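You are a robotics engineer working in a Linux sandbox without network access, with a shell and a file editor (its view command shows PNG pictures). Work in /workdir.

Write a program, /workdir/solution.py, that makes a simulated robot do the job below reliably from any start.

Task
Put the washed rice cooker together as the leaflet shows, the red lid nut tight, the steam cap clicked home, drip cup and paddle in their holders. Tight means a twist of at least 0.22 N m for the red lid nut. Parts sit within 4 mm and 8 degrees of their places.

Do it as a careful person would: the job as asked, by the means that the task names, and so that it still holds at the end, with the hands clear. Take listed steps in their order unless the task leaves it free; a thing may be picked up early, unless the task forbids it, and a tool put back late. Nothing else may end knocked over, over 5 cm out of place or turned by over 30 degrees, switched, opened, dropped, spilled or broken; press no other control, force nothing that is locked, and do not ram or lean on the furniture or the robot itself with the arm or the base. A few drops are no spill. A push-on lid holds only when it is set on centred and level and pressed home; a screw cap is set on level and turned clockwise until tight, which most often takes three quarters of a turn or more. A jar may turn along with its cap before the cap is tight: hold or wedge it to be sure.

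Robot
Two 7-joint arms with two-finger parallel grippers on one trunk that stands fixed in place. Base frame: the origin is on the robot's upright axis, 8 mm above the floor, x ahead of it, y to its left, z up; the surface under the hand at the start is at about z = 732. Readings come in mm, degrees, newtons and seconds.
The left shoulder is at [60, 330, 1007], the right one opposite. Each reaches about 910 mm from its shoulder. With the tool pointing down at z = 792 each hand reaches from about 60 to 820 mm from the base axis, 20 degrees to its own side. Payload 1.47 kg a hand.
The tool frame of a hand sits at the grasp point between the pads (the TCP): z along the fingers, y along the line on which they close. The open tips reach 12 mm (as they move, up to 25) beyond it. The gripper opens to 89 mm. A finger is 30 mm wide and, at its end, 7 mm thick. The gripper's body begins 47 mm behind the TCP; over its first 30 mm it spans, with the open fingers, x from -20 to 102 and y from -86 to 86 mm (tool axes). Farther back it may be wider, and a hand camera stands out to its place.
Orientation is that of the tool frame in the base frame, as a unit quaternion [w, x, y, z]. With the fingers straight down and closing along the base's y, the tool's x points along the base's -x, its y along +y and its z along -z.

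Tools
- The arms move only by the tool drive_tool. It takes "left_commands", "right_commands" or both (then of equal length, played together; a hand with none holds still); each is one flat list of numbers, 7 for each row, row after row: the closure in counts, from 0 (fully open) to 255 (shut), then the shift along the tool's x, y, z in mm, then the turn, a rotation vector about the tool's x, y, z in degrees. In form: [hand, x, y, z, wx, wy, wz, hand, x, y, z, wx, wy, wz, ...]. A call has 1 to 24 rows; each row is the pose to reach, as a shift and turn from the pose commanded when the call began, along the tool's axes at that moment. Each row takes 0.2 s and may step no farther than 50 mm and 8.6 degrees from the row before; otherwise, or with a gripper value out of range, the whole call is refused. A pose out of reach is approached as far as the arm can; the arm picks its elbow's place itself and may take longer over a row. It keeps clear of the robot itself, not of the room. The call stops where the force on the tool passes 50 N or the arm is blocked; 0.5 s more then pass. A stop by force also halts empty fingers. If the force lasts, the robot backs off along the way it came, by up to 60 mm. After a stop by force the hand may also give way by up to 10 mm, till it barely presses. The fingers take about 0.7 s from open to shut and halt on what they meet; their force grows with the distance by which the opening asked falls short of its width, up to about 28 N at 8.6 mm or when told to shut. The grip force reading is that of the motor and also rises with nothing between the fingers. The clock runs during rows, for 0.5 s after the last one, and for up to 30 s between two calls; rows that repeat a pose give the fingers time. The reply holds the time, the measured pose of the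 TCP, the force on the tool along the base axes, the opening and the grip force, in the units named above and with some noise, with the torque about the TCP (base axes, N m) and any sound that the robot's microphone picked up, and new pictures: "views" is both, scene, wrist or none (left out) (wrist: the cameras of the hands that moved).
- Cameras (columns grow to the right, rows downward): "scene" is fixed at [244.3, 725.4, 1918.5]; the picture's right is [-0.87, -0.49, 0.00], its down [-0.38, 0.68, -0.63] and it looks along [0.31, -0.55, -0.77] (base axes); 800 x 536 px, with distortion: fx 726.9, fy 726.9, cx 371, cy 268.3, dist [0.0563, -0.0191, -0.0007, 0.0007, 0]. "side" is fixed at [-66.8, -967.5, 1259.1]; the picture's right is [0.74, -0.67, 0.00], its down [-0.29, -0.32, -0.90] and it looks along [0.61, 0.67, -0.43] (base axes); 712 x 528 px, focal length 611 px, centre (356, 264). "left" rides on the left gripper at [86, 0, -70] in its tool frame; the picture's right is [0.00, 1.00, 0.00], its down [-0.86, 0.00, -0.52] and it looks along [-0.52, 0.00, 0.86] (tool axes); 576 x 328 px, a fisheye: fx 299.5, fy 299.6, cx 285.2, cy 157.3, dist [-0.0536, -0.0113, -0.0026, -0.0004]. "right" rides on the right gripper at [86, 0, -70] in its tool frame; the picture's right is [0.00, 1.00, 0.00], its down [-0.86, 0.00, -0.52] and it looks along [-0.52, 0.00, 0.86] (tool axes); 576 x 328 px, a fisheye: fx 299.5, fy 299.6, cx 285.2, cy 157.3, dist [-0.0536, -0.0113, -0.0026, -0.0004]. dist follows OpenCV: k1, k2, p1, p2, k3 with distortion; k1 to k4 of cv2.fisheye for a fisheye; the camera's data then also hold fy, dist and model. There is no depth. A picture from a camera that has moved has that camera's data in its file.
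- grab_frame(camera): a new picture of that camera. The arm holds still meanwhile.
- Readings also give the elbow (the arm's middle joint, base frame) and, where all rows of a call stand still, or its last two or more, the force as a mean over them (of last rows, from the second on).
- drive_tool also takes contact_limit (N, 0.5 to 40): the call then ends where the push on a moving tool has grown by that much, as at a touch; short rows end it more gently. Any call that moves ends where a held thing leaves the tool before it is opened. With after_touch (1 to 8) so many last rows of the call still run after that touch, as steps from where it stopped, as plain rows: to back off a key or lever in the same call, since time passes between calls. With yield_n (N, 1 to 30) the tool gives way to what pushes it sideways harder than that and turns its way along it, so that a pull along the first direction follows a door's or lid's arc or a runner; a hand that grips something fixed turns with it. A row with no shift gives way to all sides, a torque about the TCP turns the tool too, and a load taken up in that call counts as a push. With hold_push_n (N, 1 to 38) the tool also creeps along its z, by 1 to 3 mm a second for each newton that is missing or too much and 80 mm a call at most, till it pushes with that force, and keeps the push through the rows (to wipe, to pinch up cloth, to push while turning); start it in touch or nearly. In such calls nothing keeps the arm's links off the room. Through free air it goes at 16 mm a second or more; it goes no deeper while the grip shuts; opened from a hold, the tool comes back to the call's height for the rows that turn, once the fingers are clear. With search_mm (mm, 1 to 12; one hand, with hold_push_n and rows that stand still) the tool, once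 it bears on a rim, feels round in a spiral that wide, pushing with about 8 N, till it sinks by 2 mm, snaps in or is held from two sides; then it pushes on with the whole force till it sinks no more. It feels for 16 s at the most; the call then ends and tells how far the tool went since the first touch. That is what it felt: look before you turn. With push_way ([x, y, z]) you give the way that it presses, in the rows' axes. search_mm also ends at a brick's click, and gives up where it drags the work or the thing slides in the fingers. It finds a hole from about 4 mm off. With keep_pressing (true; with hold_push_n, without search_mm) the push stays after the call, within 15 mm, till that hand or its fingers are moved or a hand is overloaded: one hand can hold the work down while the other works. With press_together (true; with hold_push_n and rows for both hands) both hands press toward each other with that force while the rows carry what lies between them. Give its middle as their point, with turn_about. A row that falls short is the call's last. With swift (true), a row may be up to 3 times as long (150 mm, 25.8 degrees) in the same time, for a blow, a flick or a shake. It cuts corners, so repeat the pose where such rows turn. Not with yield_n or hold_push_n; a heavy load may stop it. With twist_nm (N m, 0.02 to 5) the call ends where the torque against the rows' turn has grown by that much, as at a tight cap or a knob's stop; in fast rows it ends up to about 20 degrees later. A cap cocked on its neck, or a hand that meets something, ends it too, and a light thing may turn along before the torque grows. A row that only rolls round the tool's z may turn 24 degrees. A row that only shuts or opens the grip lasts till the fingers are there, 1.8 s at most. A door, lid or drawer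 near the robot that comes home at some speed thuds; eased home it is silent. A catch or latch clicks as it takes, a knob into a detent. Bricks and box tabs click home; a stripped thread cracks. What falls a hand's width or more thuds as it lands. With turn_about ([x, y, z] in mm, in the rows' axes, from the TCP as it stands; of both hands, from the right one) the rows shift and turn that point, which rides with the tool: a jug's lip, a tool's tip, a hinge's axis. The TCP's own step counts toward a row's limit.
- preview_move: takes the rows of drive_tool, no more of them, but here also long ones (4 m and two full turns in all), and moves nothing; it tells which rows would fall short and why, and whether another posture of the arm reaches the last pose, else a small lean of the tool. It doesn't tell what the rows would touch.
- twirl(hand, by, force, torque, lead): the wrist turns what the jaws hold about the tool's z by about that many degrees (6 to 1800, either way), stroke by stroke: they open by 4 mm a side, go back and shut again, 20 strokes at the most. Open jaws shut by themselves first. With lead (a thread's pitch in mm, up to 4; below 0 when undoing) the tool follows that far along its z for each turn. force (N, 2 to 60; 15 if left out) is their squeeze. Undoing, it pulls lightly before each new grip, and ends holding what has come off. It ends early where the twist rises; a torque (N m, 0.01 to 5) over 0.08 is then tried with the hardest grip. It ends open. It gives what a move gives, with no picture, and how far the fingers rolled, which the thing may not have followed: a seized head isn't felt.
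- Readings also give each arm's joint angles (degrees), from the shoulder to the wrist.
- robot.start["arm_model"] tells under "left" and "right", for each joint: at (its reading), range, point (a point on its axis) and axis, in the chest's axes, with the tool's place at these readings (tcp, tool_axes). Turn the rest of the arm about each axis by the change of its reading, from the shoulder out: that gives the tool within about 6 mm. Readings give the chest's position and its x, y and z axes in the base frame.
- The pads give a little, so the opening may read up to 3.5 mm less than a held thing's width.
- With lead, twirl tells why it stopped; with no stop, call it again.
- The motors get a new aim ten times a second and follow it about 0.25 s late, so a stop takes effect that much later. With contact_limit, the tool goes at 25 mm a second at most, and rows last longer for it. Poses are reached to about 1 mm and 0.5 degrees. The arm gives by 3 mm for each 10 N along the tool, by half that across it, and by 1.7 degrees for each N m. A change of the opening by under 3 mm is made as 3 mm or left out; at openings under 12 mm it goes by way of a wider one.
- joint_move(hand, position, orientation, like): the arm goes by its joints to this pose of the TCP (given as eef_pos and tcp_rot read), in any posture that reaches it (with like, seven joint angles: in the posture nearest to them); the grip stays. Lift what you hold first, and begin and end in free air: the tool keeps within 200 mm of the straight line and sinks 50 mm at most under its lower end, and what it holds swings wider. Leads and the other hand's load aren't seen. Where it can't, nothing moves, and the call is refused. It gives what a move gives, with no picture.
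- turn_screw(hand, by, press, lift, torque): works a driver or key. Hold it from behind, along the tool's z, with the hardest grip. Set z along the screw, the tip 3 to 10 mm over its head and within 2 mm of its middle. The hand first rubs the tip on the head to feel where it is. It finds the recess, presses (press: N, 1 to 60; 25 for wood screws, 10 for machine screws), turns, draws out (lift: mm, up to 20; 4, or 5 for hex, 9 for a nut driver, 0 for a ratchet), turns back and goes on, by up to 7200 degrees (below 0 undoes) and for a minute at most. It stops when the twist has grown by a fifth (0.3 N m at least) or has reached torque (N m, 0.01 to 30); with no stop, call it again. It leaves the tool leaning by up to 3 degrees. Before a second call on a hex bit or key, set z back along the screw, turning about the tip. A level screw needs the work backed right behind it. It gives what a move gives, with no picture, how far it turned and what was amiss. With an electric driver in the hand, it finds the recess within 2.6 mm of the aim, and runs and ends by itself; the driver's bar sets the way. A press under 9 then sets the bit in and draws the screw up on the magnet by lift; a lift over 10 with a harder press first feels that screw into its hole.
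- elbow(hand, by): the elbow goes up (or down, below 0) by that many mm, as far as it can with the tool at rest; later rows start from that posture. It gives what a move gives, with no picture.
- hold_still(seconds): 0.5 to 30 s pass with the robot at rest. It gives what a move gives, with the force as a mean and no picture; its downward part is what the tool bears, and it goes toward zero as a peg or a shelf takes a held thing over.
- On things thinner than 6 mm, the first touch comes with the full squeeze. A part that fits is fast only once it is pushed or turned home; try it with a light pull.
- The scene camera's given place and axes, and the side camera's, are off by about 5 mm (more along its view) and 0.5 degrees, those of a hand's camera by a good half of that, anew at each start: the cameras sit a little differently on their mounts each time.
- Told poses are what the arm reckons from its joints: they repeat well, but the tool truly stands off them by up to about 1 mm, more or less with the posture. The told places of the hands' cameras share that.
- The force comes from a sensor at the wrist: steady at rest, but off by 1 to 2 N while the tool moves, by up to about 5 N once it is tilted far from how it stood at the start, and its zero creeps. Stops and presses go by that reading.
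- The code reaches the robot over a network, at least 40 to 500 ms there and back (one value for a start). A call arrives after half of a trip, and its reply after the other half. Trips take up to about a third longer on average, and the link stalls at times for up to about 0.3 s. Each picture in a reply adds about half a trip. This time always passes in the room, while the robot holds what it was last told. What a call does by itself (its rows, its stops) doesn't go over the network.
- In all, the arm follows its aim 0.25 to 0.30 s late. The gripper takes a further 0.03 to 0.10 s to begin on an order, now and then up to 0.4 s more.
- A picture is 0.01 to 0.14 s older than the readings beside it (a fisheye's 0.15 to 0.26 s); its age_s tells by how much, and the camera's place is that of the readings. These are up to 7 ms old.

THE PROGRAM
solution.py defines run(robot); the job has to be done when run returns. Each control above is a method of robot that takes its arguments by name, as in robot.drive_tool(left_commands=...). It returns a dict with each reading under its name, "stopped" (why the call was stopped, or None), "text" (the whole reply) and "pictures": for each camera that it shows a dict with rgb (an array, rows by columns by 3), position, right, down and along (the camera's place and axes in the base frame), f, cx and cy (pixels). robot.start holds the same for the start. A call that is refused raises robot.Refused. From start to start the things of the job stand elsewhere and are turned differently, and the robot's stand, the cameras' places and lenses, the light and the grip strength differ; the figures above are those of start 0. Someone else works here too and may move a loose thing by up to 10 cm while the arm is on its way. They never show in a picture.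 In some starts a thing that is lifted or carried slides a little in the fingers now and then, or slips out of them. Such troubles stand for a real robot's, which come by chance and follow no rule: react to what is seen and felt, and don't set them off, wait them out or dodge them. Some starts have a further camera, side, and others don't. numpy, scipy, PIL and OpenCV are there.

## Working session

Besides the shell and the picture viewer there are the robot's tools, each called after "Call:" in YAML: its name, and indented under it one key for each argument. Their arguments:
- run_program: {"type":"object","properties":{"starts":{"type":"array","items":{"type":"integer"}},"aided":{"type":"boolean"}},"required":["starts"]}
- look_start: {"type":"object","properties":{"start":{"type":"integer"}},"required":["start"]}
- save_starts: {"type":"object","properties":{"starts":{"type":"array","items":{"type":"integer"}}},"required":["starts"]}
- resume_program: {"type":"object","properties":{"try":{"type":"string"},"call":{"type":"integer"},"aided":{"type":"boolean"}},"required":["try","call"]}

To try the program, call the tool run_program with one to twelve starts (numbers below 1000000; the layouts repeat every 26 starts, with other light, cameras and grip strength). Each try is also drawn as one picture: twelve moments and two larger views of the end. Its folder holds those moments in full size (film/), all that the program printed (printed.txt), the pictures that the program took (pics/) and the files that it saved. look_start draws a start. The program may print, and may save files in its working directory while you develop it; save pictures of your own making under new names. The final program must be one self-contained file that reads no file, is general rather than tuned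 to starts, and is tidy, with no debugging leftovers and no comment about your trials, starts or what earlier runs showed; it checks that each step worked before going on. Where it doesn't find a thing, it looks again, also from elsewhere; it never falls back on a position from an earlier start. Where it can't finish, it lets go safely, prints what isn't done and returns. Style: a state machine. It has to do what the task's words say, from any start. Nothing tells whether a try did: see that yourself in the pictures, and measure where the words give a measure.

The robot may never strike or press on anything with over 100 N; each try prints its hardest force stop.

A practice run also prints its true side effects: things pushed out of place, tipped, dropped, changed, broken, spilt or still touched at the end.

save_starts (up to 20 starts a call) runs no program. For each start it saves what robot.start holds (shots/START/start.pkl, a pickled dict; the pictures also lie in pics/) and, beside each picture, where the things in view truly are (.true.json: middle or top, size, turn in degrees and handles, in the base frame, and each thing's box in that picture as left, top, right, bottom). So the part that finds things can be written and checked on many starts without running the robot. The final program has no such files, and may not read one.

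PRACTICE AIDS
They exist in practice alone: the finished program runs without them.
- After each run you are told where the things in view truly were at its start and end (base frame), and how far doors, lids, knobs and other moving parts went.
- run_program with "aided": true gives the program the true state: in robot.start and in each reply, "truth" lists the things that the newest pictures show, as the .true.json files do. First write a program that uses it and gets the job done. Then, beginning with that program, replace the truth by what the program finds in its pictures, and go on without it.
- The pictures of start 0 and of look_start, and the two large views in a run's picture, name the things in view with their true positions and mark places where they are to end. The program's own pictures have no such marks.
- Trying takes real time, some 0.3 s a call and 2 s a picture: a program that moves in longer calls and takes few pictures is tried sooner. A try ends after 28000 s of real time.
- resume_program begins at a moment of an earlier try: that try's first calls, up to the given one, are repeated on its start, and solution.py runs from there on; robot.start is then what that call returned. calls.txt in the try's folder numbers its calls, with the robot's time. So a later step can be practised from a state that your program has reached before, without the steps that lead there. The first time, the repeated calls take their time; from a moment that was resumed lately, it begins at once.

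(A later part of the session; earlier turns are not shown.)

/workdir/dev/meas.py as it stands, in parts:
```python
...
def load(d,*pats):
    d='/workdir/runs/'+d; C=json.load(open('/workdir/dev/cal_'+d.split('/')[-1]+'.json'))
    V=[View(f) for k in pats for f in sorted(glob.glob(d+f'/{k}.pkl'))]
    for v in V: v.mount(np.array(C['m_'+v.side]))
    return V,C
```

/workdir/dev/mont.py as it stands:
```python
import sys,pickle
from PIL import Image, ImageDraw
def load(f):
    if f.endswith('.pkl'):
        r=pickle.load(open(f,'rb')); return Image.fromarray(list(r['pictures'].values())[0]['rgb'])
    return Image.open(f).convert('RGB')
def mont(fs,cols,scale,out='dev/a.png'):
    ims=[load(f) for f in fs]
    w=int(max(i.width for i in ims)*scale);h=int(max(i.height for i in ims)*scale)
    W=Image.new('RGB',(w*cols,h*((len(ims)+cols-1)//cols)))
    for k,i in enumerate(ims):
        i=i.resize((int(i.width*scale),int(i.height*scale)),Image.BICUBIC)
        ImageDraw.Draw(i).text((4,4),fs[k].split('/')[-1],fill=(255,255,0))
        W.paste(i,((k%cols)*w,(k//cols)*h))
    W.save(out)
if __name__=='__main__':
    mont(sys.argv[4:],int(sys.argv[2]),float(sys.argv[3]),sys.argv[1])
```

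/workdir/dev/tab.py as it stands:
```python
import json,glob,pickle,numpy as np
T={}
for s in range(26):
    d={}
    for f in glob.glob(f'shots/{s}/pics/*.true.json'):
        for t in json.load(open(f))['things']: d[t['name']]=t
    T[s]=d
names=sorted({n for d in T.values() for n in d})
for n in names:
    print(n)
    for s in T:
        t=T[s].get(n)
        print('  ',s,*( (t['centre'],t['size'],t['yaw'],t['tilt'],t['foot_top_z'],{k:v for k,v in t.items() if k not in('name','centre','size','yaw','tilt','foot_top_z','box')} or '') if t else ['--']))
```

View /workdir/start0/pics/000_scene.png

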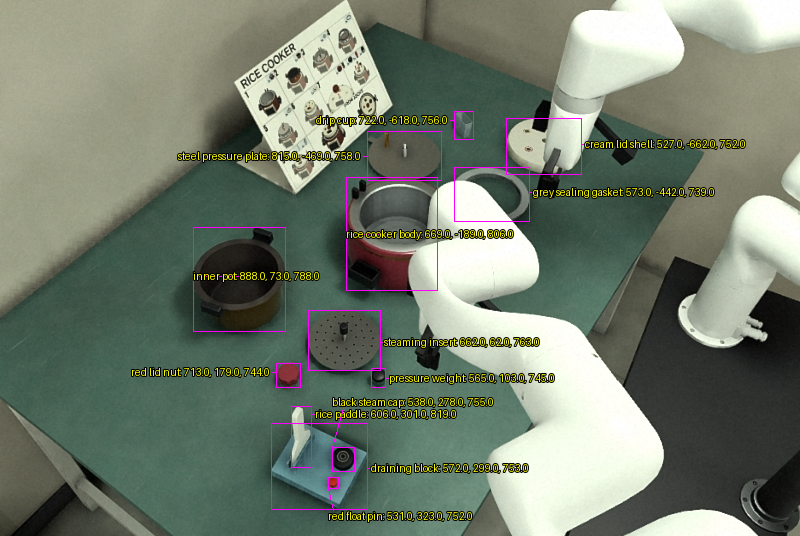

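```bash
cd /workdir && ls runs/006_start0 runs/004_start0 runs/003_start0 | tr '\n' ' '; cat dev/e2.py; cat dev/e3.py; cat dev/m8.py; python dev/tab.py | head -60
```

```text
runs/003_start0: calls.txt film film.png pics printed.txt solution.py  runs/004_start0: blk0.pkl blk1.pkl body0.pkl body1.pkl bodyL.pkl bodyR.pkl calls.txt cup0.pkl cup1.pkl film film.png gasket0.pkl gasket1.pkl ins0.pkl ins1.pkl leaf0.pkl leaf1.pkl leaf2.pkl leaf3.pkl leaf4.pkl lid0.pkl lid1.pkl nut0.pkl pics plate0.pkl plate1.pkl pot0.pkl pot1.pkl printed.txt solution.py wt0.pkl  runs/006_start0: blk0.pkl blk1.pkl blk2.pkl body0.pkl body1.pkl body2.pkl body3.pkl calls.txt cup0.pkl cup1.pkl cup2.pkl film film.png gasket0.pkl gasket1.pkl holdL0.pkl holdL1.pkl holdR0.pkl holdR1.pkl holdR2.pkl ins0.pkl ins1.pkl ins10.pkl ins2.pkl ins3.pkl ins4.pkl ins5.pkl ins6.pkl ins7.pkl ins8.pkl ins9.pkl lid0.pkl lid1.pkl lid10.pkl lid2.pkl lid3.pkl lid4.pkl lid5.pkl lid6.pkl lid7.pkl pics plate0.pkl plate1.pkl plate3.pkl pot0.pkl pot1.pkl pot2.pkl pot3.pkl printed.txt solution.py survL0.pkl survL1.pkl survR0.pkl survR1.pkl 
def run(robot):
    L, R = Arm(robot, 'left'), Arm(robot, 'right')
    T = {t['name']: t for t in robot.start['truth']}
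    z0 = T['inner pot']['foot_top_z'][0]
    def at(n, h, dx=0, dy=0): return vec(T[n]['centre'][0] + dx, T[n]['centre'][1] + dy, z0 + h)
    def look(a, name, tgt, dist, yaw, lean, roll=0):
        Rm = tool(yaw, lean, 180 + roll)
        p = np.array(tgt, float) - Rm @ (CAM_P + dist * unit([-.45, 0, .89]))
        q, e = a.kin.ik(p, Rm, a.q)
        if e > 1: print(name, 'unreachable', p, e); return
        if min(p[2], a.p[2]) < z0 + 230 and np.linalg.norm((p - a.p)[:2]) > 130:
            if a.p[2] < z0 + 230: a.move(vec(a.p[0] - 30, a.p[1], z0 + 230))
            a.move(vec(p[0] - 30, p[1], max(p[2], z0 + 230)), Rm)
        r = a.move(p, Rm); a.fingers(a.grip); a.snap(name); a.show(name); print('   err', np.round(p - a.p, 1), np.round(rotvec(a.R.T @ Rm), 2), a.r[a.side + '_elbow'])
    for a, s in ((L, 1), (R, -1)):
        p, Rm = vec(450, 330 * s, 1080), tool(0, 25, 180)
        q, e = a.kin.ik(p, Rm, [0, -20, 0, 100, 0, 70, 0]); print(q, e)
        a.jump(p, Rm, q); a.show('jump')
    look(R, 'survR0', (680, -480, z0), 450, -15, 27)
    look(R, 'survR1', (680, -200, z0), 450, 12, 27)
    b = 'rice cooker body'
    look(R, 'body0', at(b, 118), 270, 12, 27)
    look(R, 'body1', at(b, 118), 240, 12, 15, 90)
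    look(R, 'body2', at(b, 118), 240, 12, 15, -90)
    look(R, 'body3', at(b, 118), 260, 12, 55)
    look(R, 'holdR0', at(b, 70, -10, -135), 250, 0, 27)
    look(R, 'holdR1', at(b, 70, -10, -135), 220, 0, 0, 90)
    look(R, 'holdR2', at(b, 70, -10, -135), 260, 50, 50, 0)
    n = 'steel pressure plate'
    look(R, 'plate0', at(n, 10), 230, -10, 27)
    look(R, 'plate1', at(n, 10), 210, -10, 60)
    look(R, 'plate2', at(n, 10), 210, -10, 25, 90)
    look(R, 'plate3', at(n, 10), 210, -10, 25, -90)
    n = 'drip cup'
    look(R, 'cup0', at(n, 30), 190, -20, 27)
    look(R, 'cup1', at(n, 30), 190, -20, 60)
    look(R, 'cup2', at(n, 30), 180, -20, 20, -90)
    n = 'cream lid shell'
    for i, (d, y, l, r) in enumerate([(220, -35, 27, 0), (330, -35, 27, 0), (220, -35, 55, 0), (200, -35, 0, 0), (200, -35, 0, 80), (200, -35, 0, 160), (200, -35, 0, 10), (200, -35, 0, -80), (200, -35, 0, -160), (220, -35, 25, -150), (220, -35, 25, -60)]):
        look(R, f'lid{i}', at(n, 22), d, y, l, r)
    n = 'grey sealing gasket'
    look(R, 'gasket0', at(n, 10), 220, -10, 27)
    look(R, 'gasket1', at(n, 10), 220, -10, 60)
    look(R, 'gasket2', at(n, 10), 200, -10, 20, 150)
    R.move(R.p + vec(0, 0, 200)); R.move(vec(450, -400, 1050), tool(0, 25, 180))
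    look(L, 'survL0', (680, 280, z0), 450, -5, 27)
    look(L, 'survL1', (680, 50, z0), 450, -25, 27)
    look(L, 'holdL0', at(b, 70, 10, 135), 250, -30, 27)
    look(L, 'holdL1', at(b, 70, 10, 135), 220, -30, 15, -110)
    n = 'inner pot'
    look(L, 'pot0', at(n, 92), 250, -17, 45)
    look(L, 'pot1', at(n, 92), 250, -17, 65)
    look(L, 'pot2', at(n, 92), 250, -17, 35, -70)
    look(L, 'pot3', at(n, 92), 250, -17, 35, 70)
    n = 'steaming insert'
    for i, (d, y, l, r) in enumerate([(240, -25, 27, 0), (330, -25, 27, 0), (250, -25, 50, 0), (270, -25, 0, 0), (270, -25, 0, 80), (270, -25, 0, 160), (270, -25, 0, 10), (270, -25, 0, -80), (270, -25, 0, -160), (270, -25, 25, -150), (270, -25, 25, -60)]):
        look(L, f'ins{i}', at(n, 15), d, y, l, r)
    n = 'draining block'
    look(L, 'blk0', at(n, 40), 300, 0, 27)
    look(L, 'blk1', at(n, 90), 250, 0, 10, 90)
    look(L, 'blk2', at(n, 90), 250, 0, 25, 160)
import time
def run(robot):
    L, R = Arm(robot, 'left'), Arm(robot, 'right')
    a = R
    def jump(p, Rm, seed):
        q, e = a.kin.ik(p, Rm, seed); t = time.time(); r = a.jump(p, Rm, q); print('jump', np.round(q), 'err', np.round(p - a.p, 1), np.round(a.q - q, 1), 'real %.1f' % (time.time() - t), r['time']); return r
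    p, Rm = vec(420, -300, 800), tool(0, 0, 180)
    print(jump(p, Rm, [0, -20, 0, 100, 0, 70, 0])['text'][:200])
    for g in (30, 60, 100, 140, 180, 210, 230, 245, 255, 225, 200, 255):
        r = a.fingers(g); print(g, a.w, r['right_grasp_force'], r['time'], end=' | ')
    print()
    for d in ((0, 0, -25), (3, 0, 0), (0, 1, 0), (-.5, -.5, 0)):
        p = p + d
        for k in range(3):
            a.move(p, Rm); print('  settle', d, np.round(p - a.p, 1), np.round(rotvec(Rm @ a.R.T), 2), end='')
            a.take(robot.hold_still(seconds=.5)); print(' later', np.round(p - a.p, 1))
    for step, lim in ((2, 3), (1, 2), (4, 3)):
        r = a.move(p + vec(0, 0, -24), Rm, step=step, contact_limit=lim); a.show('touch')
        a.take(robot.hold_still(seconds=.5)); a.show('later')
        for k in range(3): a.drive([[255, 0, 0, -.7, 0, 0, 0]] * 3); print('   up', a.p, a.F)
        a.move(p, Rm)
    print(r['text'])
    a.move(p + vec(0, 0, 200), Rm)
    for lean, p in ((45, vec(860, -380, 950)), (55, vec(900, -380, 950)), (60, vec(700, -450, 950))):
        Rm = tool(-4, lean, 180); jump(p, Rm, [0, 30, 0, 80, 0, 30, 0])
        for k in range(5):
            p = p + vec(0, 0, -20); a.move(p, Rm, step=5); print('  ', lean, np.round(p - a.p, 1), np.round(rotvec(Rm @ a.R.T), 2), a.q.tolist(), a.r['time'])
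        a.move(p + vec(0, 0, 100), Rm)
from meas import *
def eye(P,v): return rz(-P['pose'][2])@(v.p-vec(*P['pose'][:2],P['z0']))
def fin(M,P): return place(np.vstack(M),*P['pose'][:2],P['z0'],P['pose'][2])
def plate(P,v):
    e=eye(P,v)
    return fin([circle((0,0,9),87,60),seg((-P['t'][0],88,9),(-P['t'][0],106,9)),seg((P['t'][0],88,9),(P['t'][0],106,9)),seg((-8,P['t'][1],9),(8,P['t'][1],9)),
      sil((0,P['p'][0]),P['p'][1],15,50,e),circle((0,P['p'][0],53),P['p'][2],12),sil((0,0),P['s'][0],12,28,e),sil((0,0),P['s'][1],34,42,e,4),circle((0,0,P['s'][2]),P['s'][1],12)],P)
def lid(P,v):
    return fin([circle((0,0,P['z']),P['R'],60),circle((0,0,24),7.5,12),circle((52,12,24),8.5,12),circle((-52,12,24),5.5,12),circle((0,52,24),5.5,12),rect(-P['h'][0],P['h'][0],P['h'][1],P['h'][2],39)],P)
def ins(P,v):
    e=eye(P,v)
    return fin([circle((0,0,P['z']),P['R'],60),sil((0,0),P['k'],44,60,e),sil((0,0),P['s'],20,38,e),circle((0,0,61),P['k']-.3,16)],P)
def blk(P,v):
    e=eye(P,v)
    return fin([rect(-50,50,-65,65,P['z']),circle((*P['c'],34),18.5,30),circle((*P['p'],34.5),7,16)],P)
d='006_start0';T=truth('../runs/'+d); z0=732;tl=[]
for m,n,pat,G,off in((plate,'plate',('plate*','cup[01]'),dict(t=[8,106],p=[52,4.5,4],s=[7,4.5,43]),-9.5),(lid,'shell',('lid[0-4]',),dict(z=24,R=85,h=[27,-58,-46]),0),(ins,'insert',('ins[0239]','ins10'),dict(z=16,R=69,k=8,s=4),0),(blk,'block',('blk*',),dict(z=22,c=[20,-35],p=[-25,-40]),0)):
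    V,C=load(d,*pat); V+=load('004_start0',*pat)[0]
    for i,v in enumerate(V): v.name+=str(i)
    c=vec(*T[n]['centre'])+rz(T[n]['yaw'])@vec(0,off,0); G['pose']=[*c[:2],T[n]['yaw']]
    P=solve(V,m,dict(G,z0=z0,**C),list(G),rads=(4,3,2,2),pose_sig=(.3,.05),thr=.2)
    draw(V[-4:],m,P,gamma=.7); tl.append(cv2.imread('a.png')[...,::-1])
tile(tl,1)
R=rz(P['pose'][2]);c=vec(*P['pose'][:2],732)
tile([ortho(V[-1],c+R@vec(0,35,90),R[:,0],UP,90,4),ortho(V[-2],c+R@vec(0,35,90),R[:,0],UP,90,4)],2,'b.png')
black steam cap
   0 [538.0, 278.0, 755.0] [38.0, 37.0, 26.0] -87.0 0 [742.0, 767.0] 
   1 [620.0, 391.0, 767.0] [38.0, 37.0, 26.0] -108.0 0 [754.0, 780.0] 
   2 [636.0, 281.0, 758.0] [38.0, 37.0, 26.0] -78.0 0 [745.0, 771.0] 
   3 [604.0, 243.0, 766.0] [38.0, 37.0, 26.0] -95.0 0 [753.0, 778.0] 
   4 [614.0, 235.0, 770.0] [38.0, 37.0, 26.0] -108.0 0 [757.0, 783.0] 
   5 [550.0, 301.0, 773.0] [38.0, 37.0, 26.0] -101.0 0 [760.0, 785.0] 
   6 [621.0, 384.0, 764.0] [38.0, 37.0, 26.0] -67.0 0 [751.0, 777.0] 
   7 [617.0, 279.0, 765.0] [38.0, 37.0, 26.0] -79.0 0 [752.0, 778.0] 
   8 [565.0, 294.0, 762.0] [38.0, 37.0, 26.0] -99.0 0 [749.0, 774.0] 
   9 [557.0, 484.0, 770.0] [38.0, 37.0, 26.0] -87.0 0 [758.0, 783.0] 
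   10 [571.0, 318.0, 771.0] [38.0, 37.0, 26.0] -85.0 0 [758.0, 784.0] 
   11 [591.0, 245.0, 765.0] [38.0, 37.0, 26.0] -75.0 0 [752.0, 777.0] 
   12 [501.0, 295.0, 767.0] [38.0, 37.0, 26.0] -80.0 0 [755.0, 780.0] 
   13 [540.0, 321.0, 762.0] [38.0, 37.0, 26.0] -116.0 0 [750.0, 775.0] 
   14 [585.0, 423.0, 768.0] [38.0, 37.0, 26.0] -102.0 0 [756.0, 781.0] 
   15 [580.0, 457.0, 756.0] [38.0, 37.0, 26.0] -61.0 0 [743.0, 769.0] 
   16 [544.0, 365.0, 755.0] [38.0, 37.0, 26.0] -95.0 0 [742.0, 768.0] 
   17 [522.0, 399.0, 761.0] [38.0, 37.0, 26.0] -50.0 0 [748.0, 774.0] 
   18 [581.0, 312.0, 770.0] [38.0, 37.0, 26.0] -110.0 0 [757.0, 783.0] 
   19 [672.0, 284.0, 773.0] [38.0, 37.0, 26.0] -101.0 0 [760.0, 785.0] 
   20 [580.0, 357.0, 763.0] [38.0, 37.0, 26.0] -104.0 0 [750.0, 776.0] 
   21 [626.0, 367.0, 755.0] [38.0, 37.0, 26.0] -90.0 0 [742.0, 768.0] 
   22 [615.0, 340.0, 771.0] [38.0, 37.0, 26.0] -111.0 0 [758.0, 784.0] 
   23 [486.0, 411.0, 766.0] [38.0, 37.0, 26.0] -87.0 0 [754.0, 779.0] 
   24 [510.0, 342.0, 767.0] [38.0, 37.0, 26.0] -95.0 0 [754.0, 780.0] 
   25 [589.0, 368.0, 763.0] [38.0, 37.0, 26.0] -107.0 0 [750.0, 775.0] 
cream lid shell
   0 [527.0, -662.0, 752.0] [176.0, 176.0, 40.0] -103.0 0 [732.0, 772.0] 
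   1 [637.0, -572.0, 764.0] [176.0, 176.0, 40.0] -102.0 0 [744.0, 784.0] 
   2 [584.0, -659.0, 755.0] [176.0, 176.0, 40.0] -93.0 0 [735.0, 775.0] 
   3 [514.0, -705.0, 763.0] [176.0, 176.0, 40.0] -100.0 0 [743.0, 783.0] 
   4 [558.0, -703.0, 767.0] [176.0, 176.0, 40.0] -104.0 0 [747.0, 787.0] 
   5 [617.0, -639.0, 770.0] [176.0, 176.0, 40.0] -85.0 0 [750.0, 790.0] 
   6 [595.0, -563.0, 761.0] [176.0, 176.0, 40.0] -73.0 0 [741.0, 781.0] 
   7 [540.0, -635.0, 762.0] [176.0, 176.0, 40.0] -97.0 0 [742.0, 782.0] 
   8 [601.0, -660.0, 759.0] [176.0, 176.0, 40.0] -81.0 0 [739.0, 779.0] 
   9 [652.0, -493.0, 768.0] [176.0, 176.0, 40.0] -56.0 0 [748.0, 788.0] 
   10 [629.0, -623.0, 768.0] [176.0, 176.0, 40.0] -119.0 0 [748.0, 788.0] 
   11 [549.0, -689.0, 762.0] [176.0, 176.0, 40.0] -107.0 0 [742.0, 782.0] 
   12 [660.0, -626.0, 765.0] [176.0, 176.0, 40.0] -89.0 0 [745.0, 785.0] 
   13 [594.0, -683.0, 760.0] [176.0, 176.0, 40.0] -93.0 0 [740.0, 780.0] 
   14 [677.0, -503.0, 766.0] [176.0, 176.0, 40.0] -79.0 0 [746.0, 786.0] 
   15 [707.0, -472.0, 753.0] [176.0, 176.0, 40.0] -84.0 0 [733.0, 773.0] 
   16 [657.0, -618.0, 752.0] [176.0, 176.0, 40.0] -94.0 0 [732.0, 772.0] 
   17 [676.0, -526.0, 758.0] [176.0, 176.0, 40.0] -61.0 0 [738.0, 778.0] 
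   18 [560.0, -658.0, 767.0] [176.0, 176.0, 40.0] -100.0 0 [747.0, 787.0] 
   19 [599.0, -671.0, 770.0] [176.0, 176.0, 40.0] -106.0 0 [750.0, 790.0] 
   20 [581.0, -589.0, 760.0] [176.0, 176.0, 40.0] -92.0 0 [740.0, 780.0] 
   21 [598.0, -623.0, 752.0] [176.0, 176.0, 40.0] -83.0 0 [732.0, 772.0] 
   22 [571.0, -631.0, 768.0] [176.0, 176.0, 40.0] -118.0 0 [748.0, 788.0] 
   23 [706.0, -535.0, 764.0] [176.0, 176.0, 40.0] -95.0 0 [744.0, 784.0] 
   24 [683.0, -609.0, 764.0] [176.0, 176.0, 40.0] -88.0 0 [744.0, 784.0] 
   25 [659.0, -624.0, 760.0] [176.0, 176.0, 40.0] -73.0 0 [740.0, 780.0] 
draining block
   0 [572.0, 299.0, 753.0] [100.0, 130.0, 42.0] -87.0 0 [732.0, 774.0] 
   1 [660.0, 399.0, 765.0] [100.0, 130.0, 42.0] -108.0 0 [744.0, 786.0] 
   2 --
   3 [640.0, 260.0, 764.0] [100.0, 130.0, 42.0] -95.0 0 [743.0, 785.0] 
   4 --
```

```bash
cd /workdir && python dev/mont.py dev/a.png 3 1.1 runs/006_start0/{survL0,survL1,survR0,survR1,body0,body3,holdL0,holdR0,pot0,pot1,blk0,blk2}.pkl; python dev/mont.py dev/b.png 3 1.1 runs/006_start5/{plate0,plate1,cup0,cup1,lid0,lid2,gasket0,gasket1,ins0,ins2}.pkl runs/004_start0/{leaf2,leaf3}.pkl
```

```text
(no output)
```

View /workdir/dev/a.png

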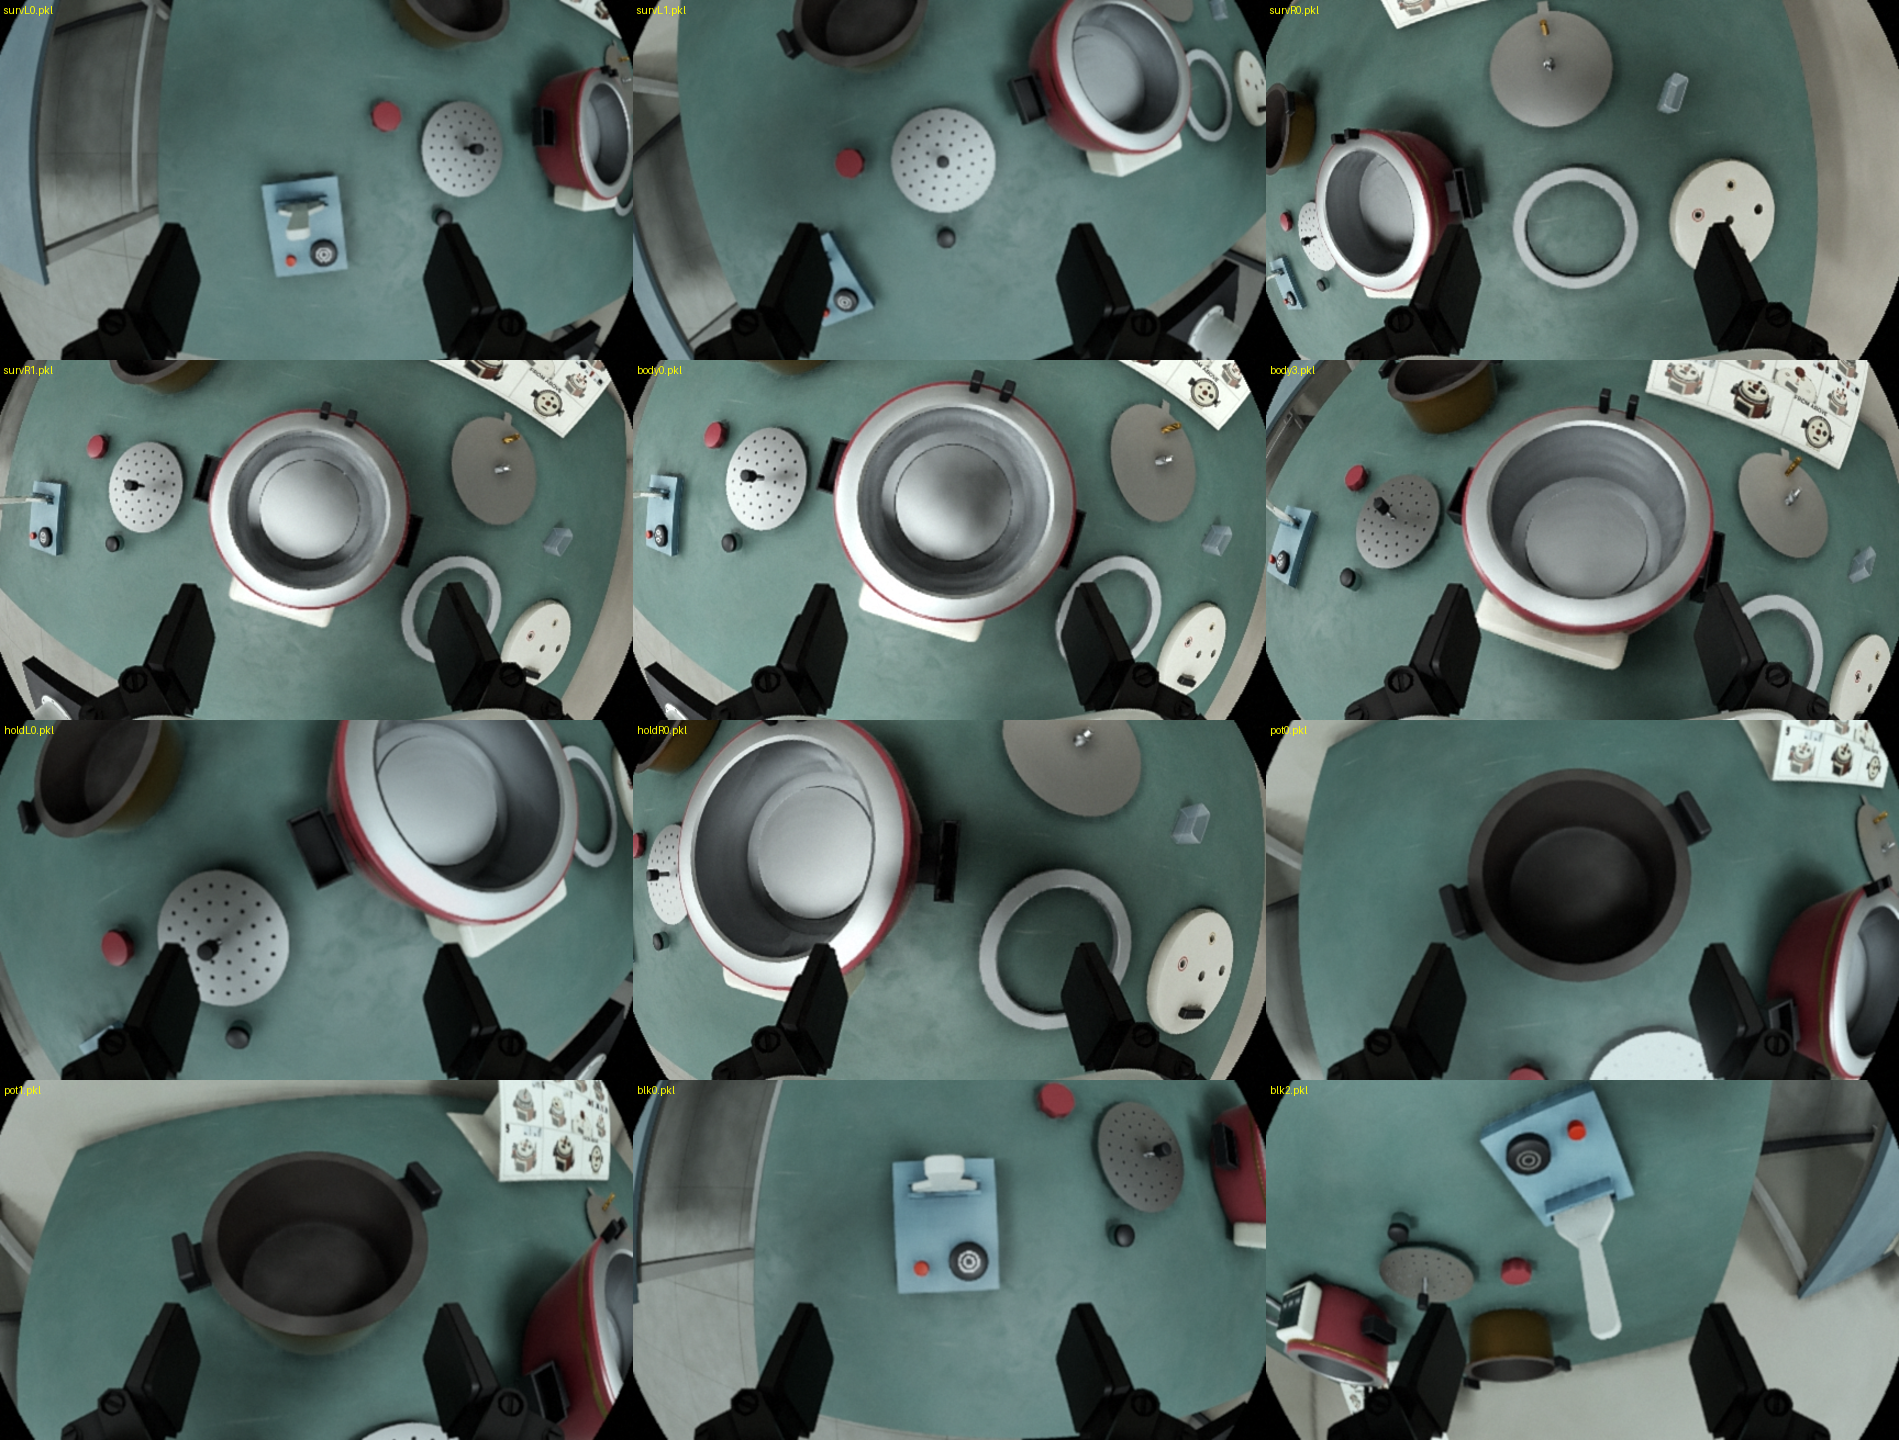

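View /workdir/dev/b.png

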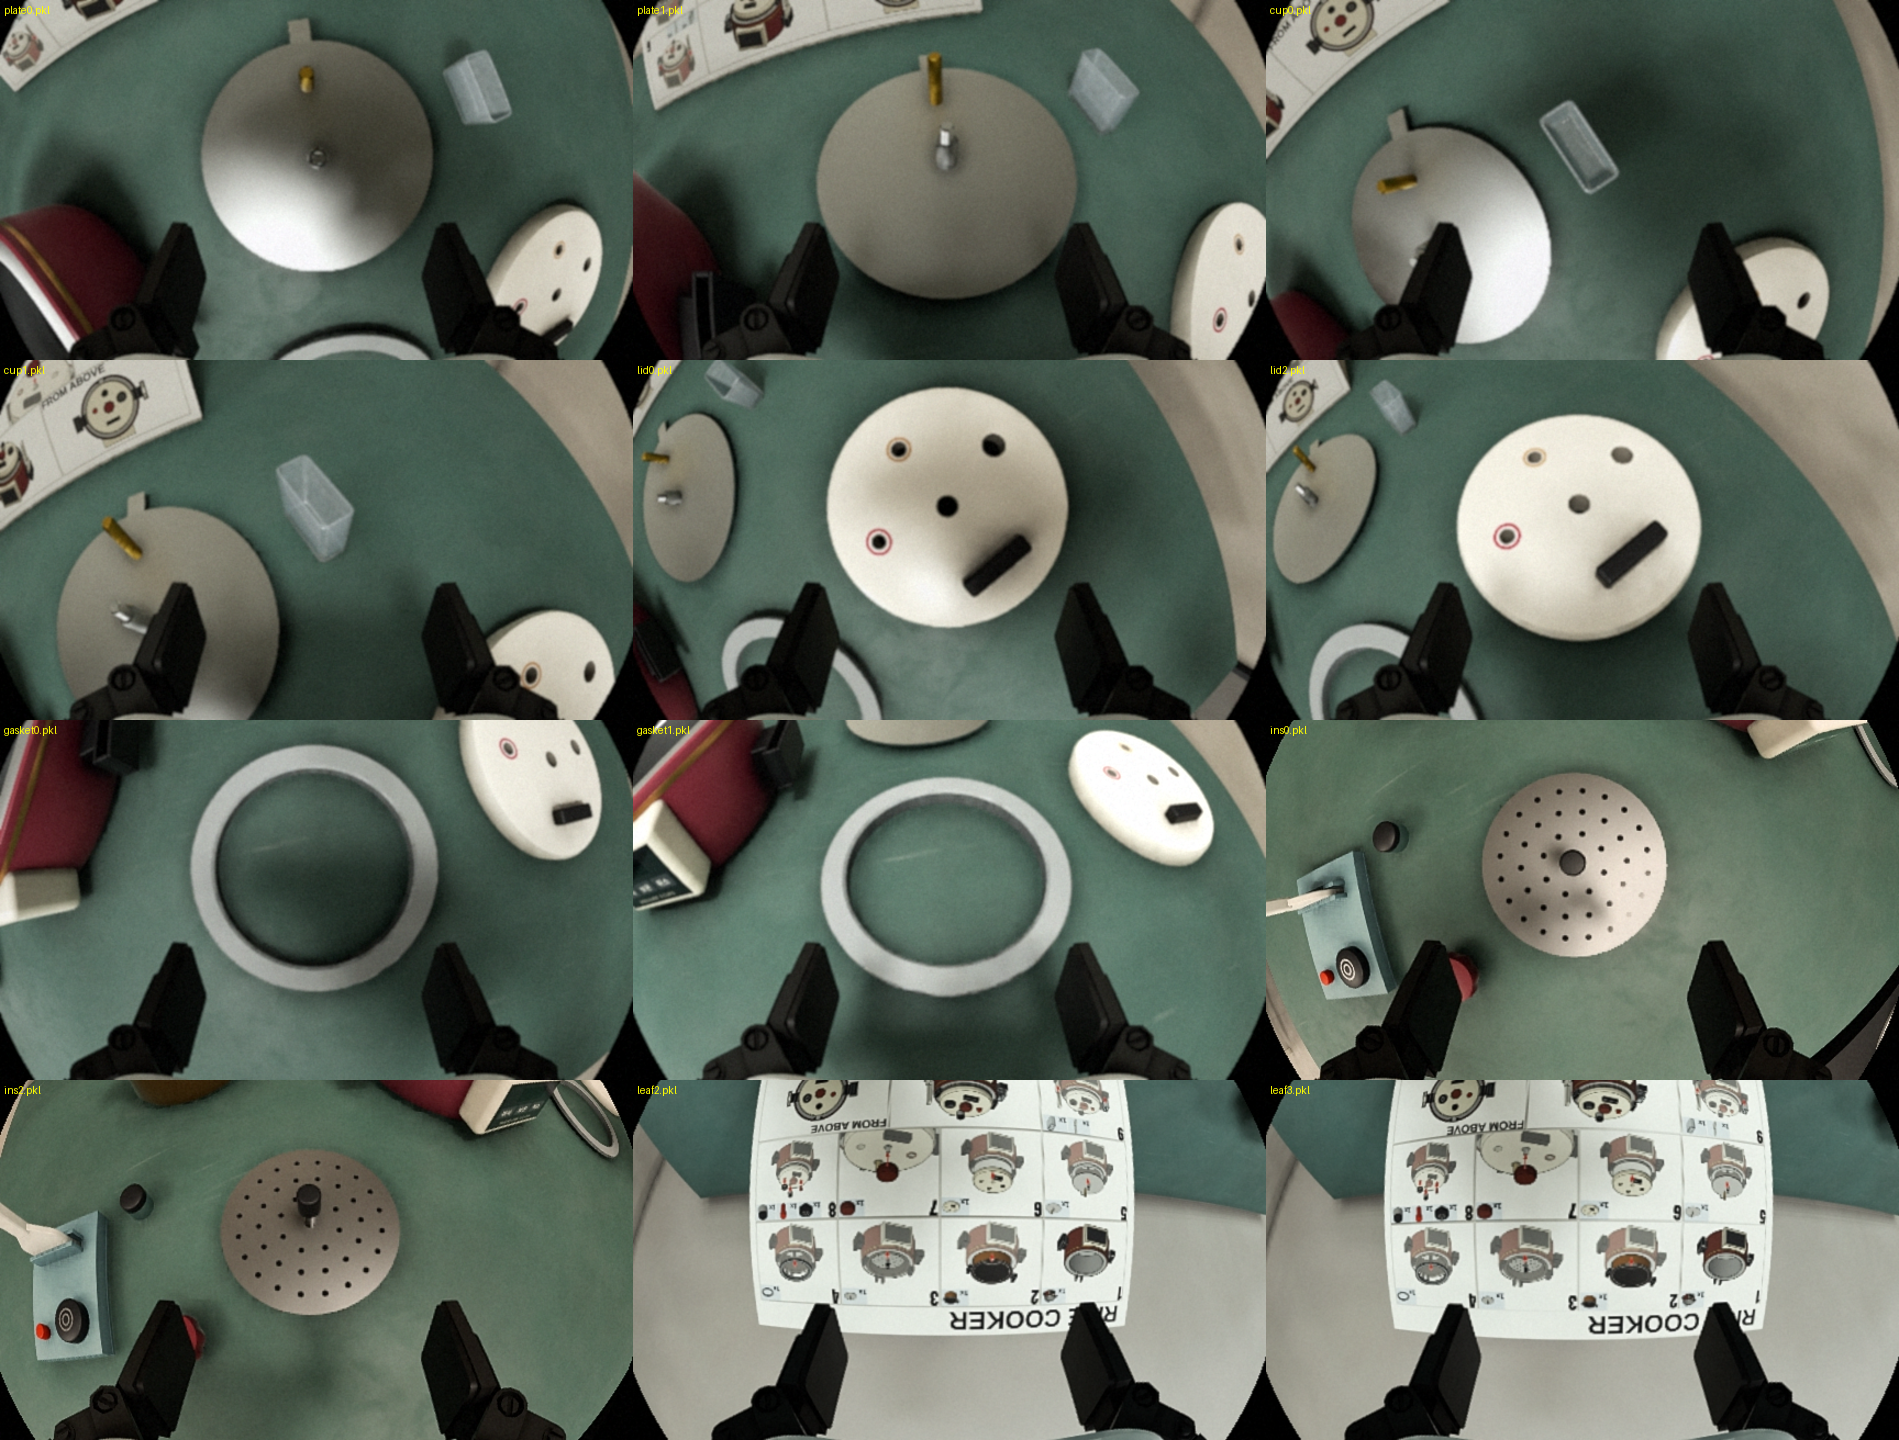

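```bash
cd /workdir && cat > dev/lay.py <<'E'
import json,glob,pickle,numpy as np
NAMES={'body':'rice cooker body','pot':'inner pot','insert':'steaming insert','gasket':'grey sealing gasket','plate':'steel pressure plate','lid':'cream lid shell','nut':'red lid nut','cap':'black steam cap','pin':'red float pin','weight':'pressure weight','paddle':'rice paddle','cup':'drip cup','block':'draining block'}
def things(s):
    d={}
    for f in glob.glob(f'/workdir/shots/{s}/pics/*.true.json'):
        for t in json.load(open(f))['things']: d[t['name']]=t
    return d
if __name__=='__main__':
    np.set_printoptions(precision=1,suppress=True,linewidth=200)
    st=pickle.load(open('shots/0/start.pkl','rb'))
    for k in('left','right'):
        m=st['arm_model'][k]; print(k,m['range']); print(m['at'],m['point'],m['axis'])
    print(sorted(things(0)))
    for s in sorted(int(x.split('/')[1]) for x in glob.glob('shots/*')):
        d=things(s); o=[]
        for n in ('body','pot','insert','plate','lid','cup','nut','weight','paddle'):
            if NAMES[n] in d:
                c=np.array(d[NAMES[n]]['centre'][:2])+(n=='body')*np.array([8.5,-2.5]); o.append('%s %d/%d'%(n,np.linalg.norm(c-[60,330]),np.linalg.norm(c-[60,-330])))
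        print(s,s%26,' '.join(o))
E
python dev/lay.py
```

```text
left [[-175.0, 175.0], [-116.0, 118.0], [-175.0, 175.0], [-3.0, 181.0], [-175.0, 175.0], [-95.0, 178.0], [-175.0, 175.0]]
[94.77, -26.08, -57.63, 116.81, -22.23, 78.74, -135.54] [[60.0, 330.0, 0.0], [60.0, 330.0, 0.0], [70.7, 458.4, 263.2], [112.8, 429.5, 275.5], [382.8, 205.0, 279.1], [382.8, 205.0, 279.1], [436.9, 151.6, 182.1]] [[0.0, 0.0, -1.0], [0.9965, -0.0832, 0.0], [-0.0366, -0.4381, -0.8982], [0.5966, 0.7115, -0.3713], [-0.6991, 0.688, 0.195], [0.7014, 0.7128, -0.0003], [0.0, 0.0005, 1.0]]
right [[-175.0, 175.0], [-116.0, 118.0], [-175.0, 175.0], [-3.0, 181.0], [-175.0, 175.0], [-95.0, 178.0], [-175.0, 175.0]]
[64.68, -30.04, -36.41, 121.88, -17.34, 83.45, -145.77] [[60.0, -330.0, 0.0], [60.0, -330.0, 0.0], [-2.7, -462.6, 253.6], [41.1, -442.9, 274.8], [342.6, -266.1, 308.8], [342.6, -266.1, 308.8], [405.3, -223.3, 211.7]] [[0.0, 0.0, 1.0], [-0.9039, 0.4277, 0.0], [-0.2141, -0.4525, 0.8657], [-0.5077, 0.8087, 0.2971], [0.8217, 0.5582, -0.1151], [-0.5619, 0.8272, 0.0011], [-0.0015, 0.0003, -1.0]]
['black steam cap', 'cream lid shell', 'draining block', 'drip cup', 'grey sealing gasket', 'inner pot', 'pressure weight', 'red float pin', 'red lid nut', 'rice cooker body', 'rice paddle', 'steaming insert', 'steel pressure plate']
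0 0 body 808/632 pot 866/920 insert 658/718 plate 1099/767 lid 1096/572 cup 1156/721 nut 670/827 weight 553/665 paddle 546/834
1 1 body 781/691 pot 821/974 insert 641/778 plate 1062/810 lid 1070/625 cup 1144/789 nut 440/683 weight 533/701 paddle 633/955
2 2 body 785/632 pot 885/962 insert 684/746 plate 1083/759 lid 1119/618 cup 1195/770 nut 530/681 weight 715/850 paddle 639/907
3 3 body 844/628 pot 835/849 insert 632/657 plate 1115/742 lid 1130/588 cup 1178/714 nut 502/698 weight 665/778 paddle 618/849
4 4 body 837/624 pot 859/895 insert 576/618 plate 1094/727 lid 1146/622 cup 1202/733 nut 494/688 weight 683/746 paddle 633/841
5 5 body 795/645 pot 782/877 insert 544/634 plate 1055/744 lid 1117/636 cup 1162/791 nut 460/697 weight 586/789 paddle 561/848
6 6 body 719/643 pot 867/940 insert 522/701 plate 1013/773 lid 1040/583 cup 1129/783 nut 400/726 weight 595/870 paddle 623/977
7 7 body 778/613 pot 835/921 insert 646/710 plate 1072/744 lid 1077/568 cup 1137/684 nut 519/623 weight 643/812 paddle 620/892
8 8 body 806/639 pot 851/930 insert 631/695 plate 1078/739 lid 1128/633 cup 1194/772 nut 584/772 weight 700/872 paddle 576/855
9 9 body 688/687 pot 771/987 insert 559/796 plate 961/765 lid 1013/614 cup 1103/814 nut 390/746 weight 421/685 paddle 591/1010
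10 10 body 779/665 pot 817/960 insert 537/679 plate 1066/805 lid 1109/640 cup 1163/828 nut 530/777 weight 593/825 paddle 577/887
11 11 body 835/632 pot 834/860 insert 651/670 plate 1124/761 lid 1130/606 cup 1214/784 nut 497/642 weight 651/769 paddle 594/850
12 12 body 794/638 pot 824/912 insert 628/694 plate 1056/744 lid 1128/669 cup 1189/784 nut 582/785 weight 478/619 paddle 504/827
13 13 body 788/621 pot 788/891 insert 541/611 plate 1093/795 lid 1145/640 cup 1204/793 nut 452/500 weight 562/760 paddle 550/843
14 14 body 713/676 pot 859/990 insert 559/767 plate 1038/839 lid 1036/640 cup 1149/869 nut 413/633 weight 630/908 paddle 604/964
15 15 body 666/685 pot 867/1039 insert 604/842 plate 984/836 lid 1030/662 cup 1121/875 nut 475/797 weight 536/895 paddle 597/1013
16 16 body 774/663 pot 761/903 insert 507/635 plate 1040/779 lid 1120/662 cup 1166/842 nut 388/689 weight 607/823 paddle 556/900
17 17 body 698/663 pot 871/1023 insert 597/809 plate 1005/805 lid 1054/646 cup 1096/820 nut 441/764 weight 460/714 paddle 517/933
18 18 body 792/615 pot 826/893 insert 564/639 plate 1081/749 lid 1107/597 cup 1203/807 nut 688/818 weight 660/749 paddle 592/869
19 19 body 863/685 pot 865/920 insert 661/706 plate 1102/765 lid 1136/637 cup 1245/851 nut 513/706 weight 654/839 paddle 684/922
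20 20 body 774/661 pot 822/957 insert 619/733 plate 1037/762 lid 1056/581 cup 1123/732 nut 438/598 weight 661/881 paddle 591/907
21 21 body 795/684 pot 850/950 insert 565/694 plate 1058/784 lid 1094/612 cup 1144/754 nut 528/773 weight 654/863 paddle 636/957
22 22 body 776/639 pot 823/941 insert 643/730 plate 1089/788 lid 1088/593 cup 1173/777 nut 488/716 weight 616/819 paddle 626/912
23 23 body 725/693 pot 863/1022 insert 484/698 plate 1022/829 lid 1079/677 cup 1101/792 nut 599/852 weight 607/935 paddle 504/909
24 24 body 791/693 pot 779/916 insert 574/721 plate 1032/765 lid 1126/682 cup 1168/846 nut 416/678 weight 584/834 paddle 520/860
25 25 body 766/657 pot 797/930 insert 578/704 plate 1039/769 lid 1126/667 cup 1189/832 nut 452/750 weight 603/817 paddle 601/919
26 0 body 808/632 pot 866/920 insert 658/718 plate 1099/767 lid 1096/572 cup 1156/721 nut 670/827 weight 553/665 paddle 546/834
53 1 body 781/691 pot 821/974 insert 641/778 plate 1062/810 lid 1070/625 cup 1144/789 nut 440/683 weight 533/701 paddle 633/955
1003 15 body 666/685 pot 867/1039 insert 604/842 plate 984/836 lid 1030/662 cup 1121/875 nut 475/797 weight 536/895 paddle 597/1013
52007 7 body 778/613 pot 835/921 insert 646/710 plate 1072/744 lid 1077/568 cup 1137/684 nut 519/623 weight 643/812 paddle 620/892
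700011 13 body 788/621 pot 788/891 insert 541/611 plate 1093/795 lid 1145/640 cup 1204/793 nut 452/500 weight 562/760 paddle 550/843
999999 13 body 788/621 pot 788/891 insert 541/611 plate 1093/795 lid 1145/640 cup 1204/793 nut 452/500 weight 562/760 paddle 550/843
```

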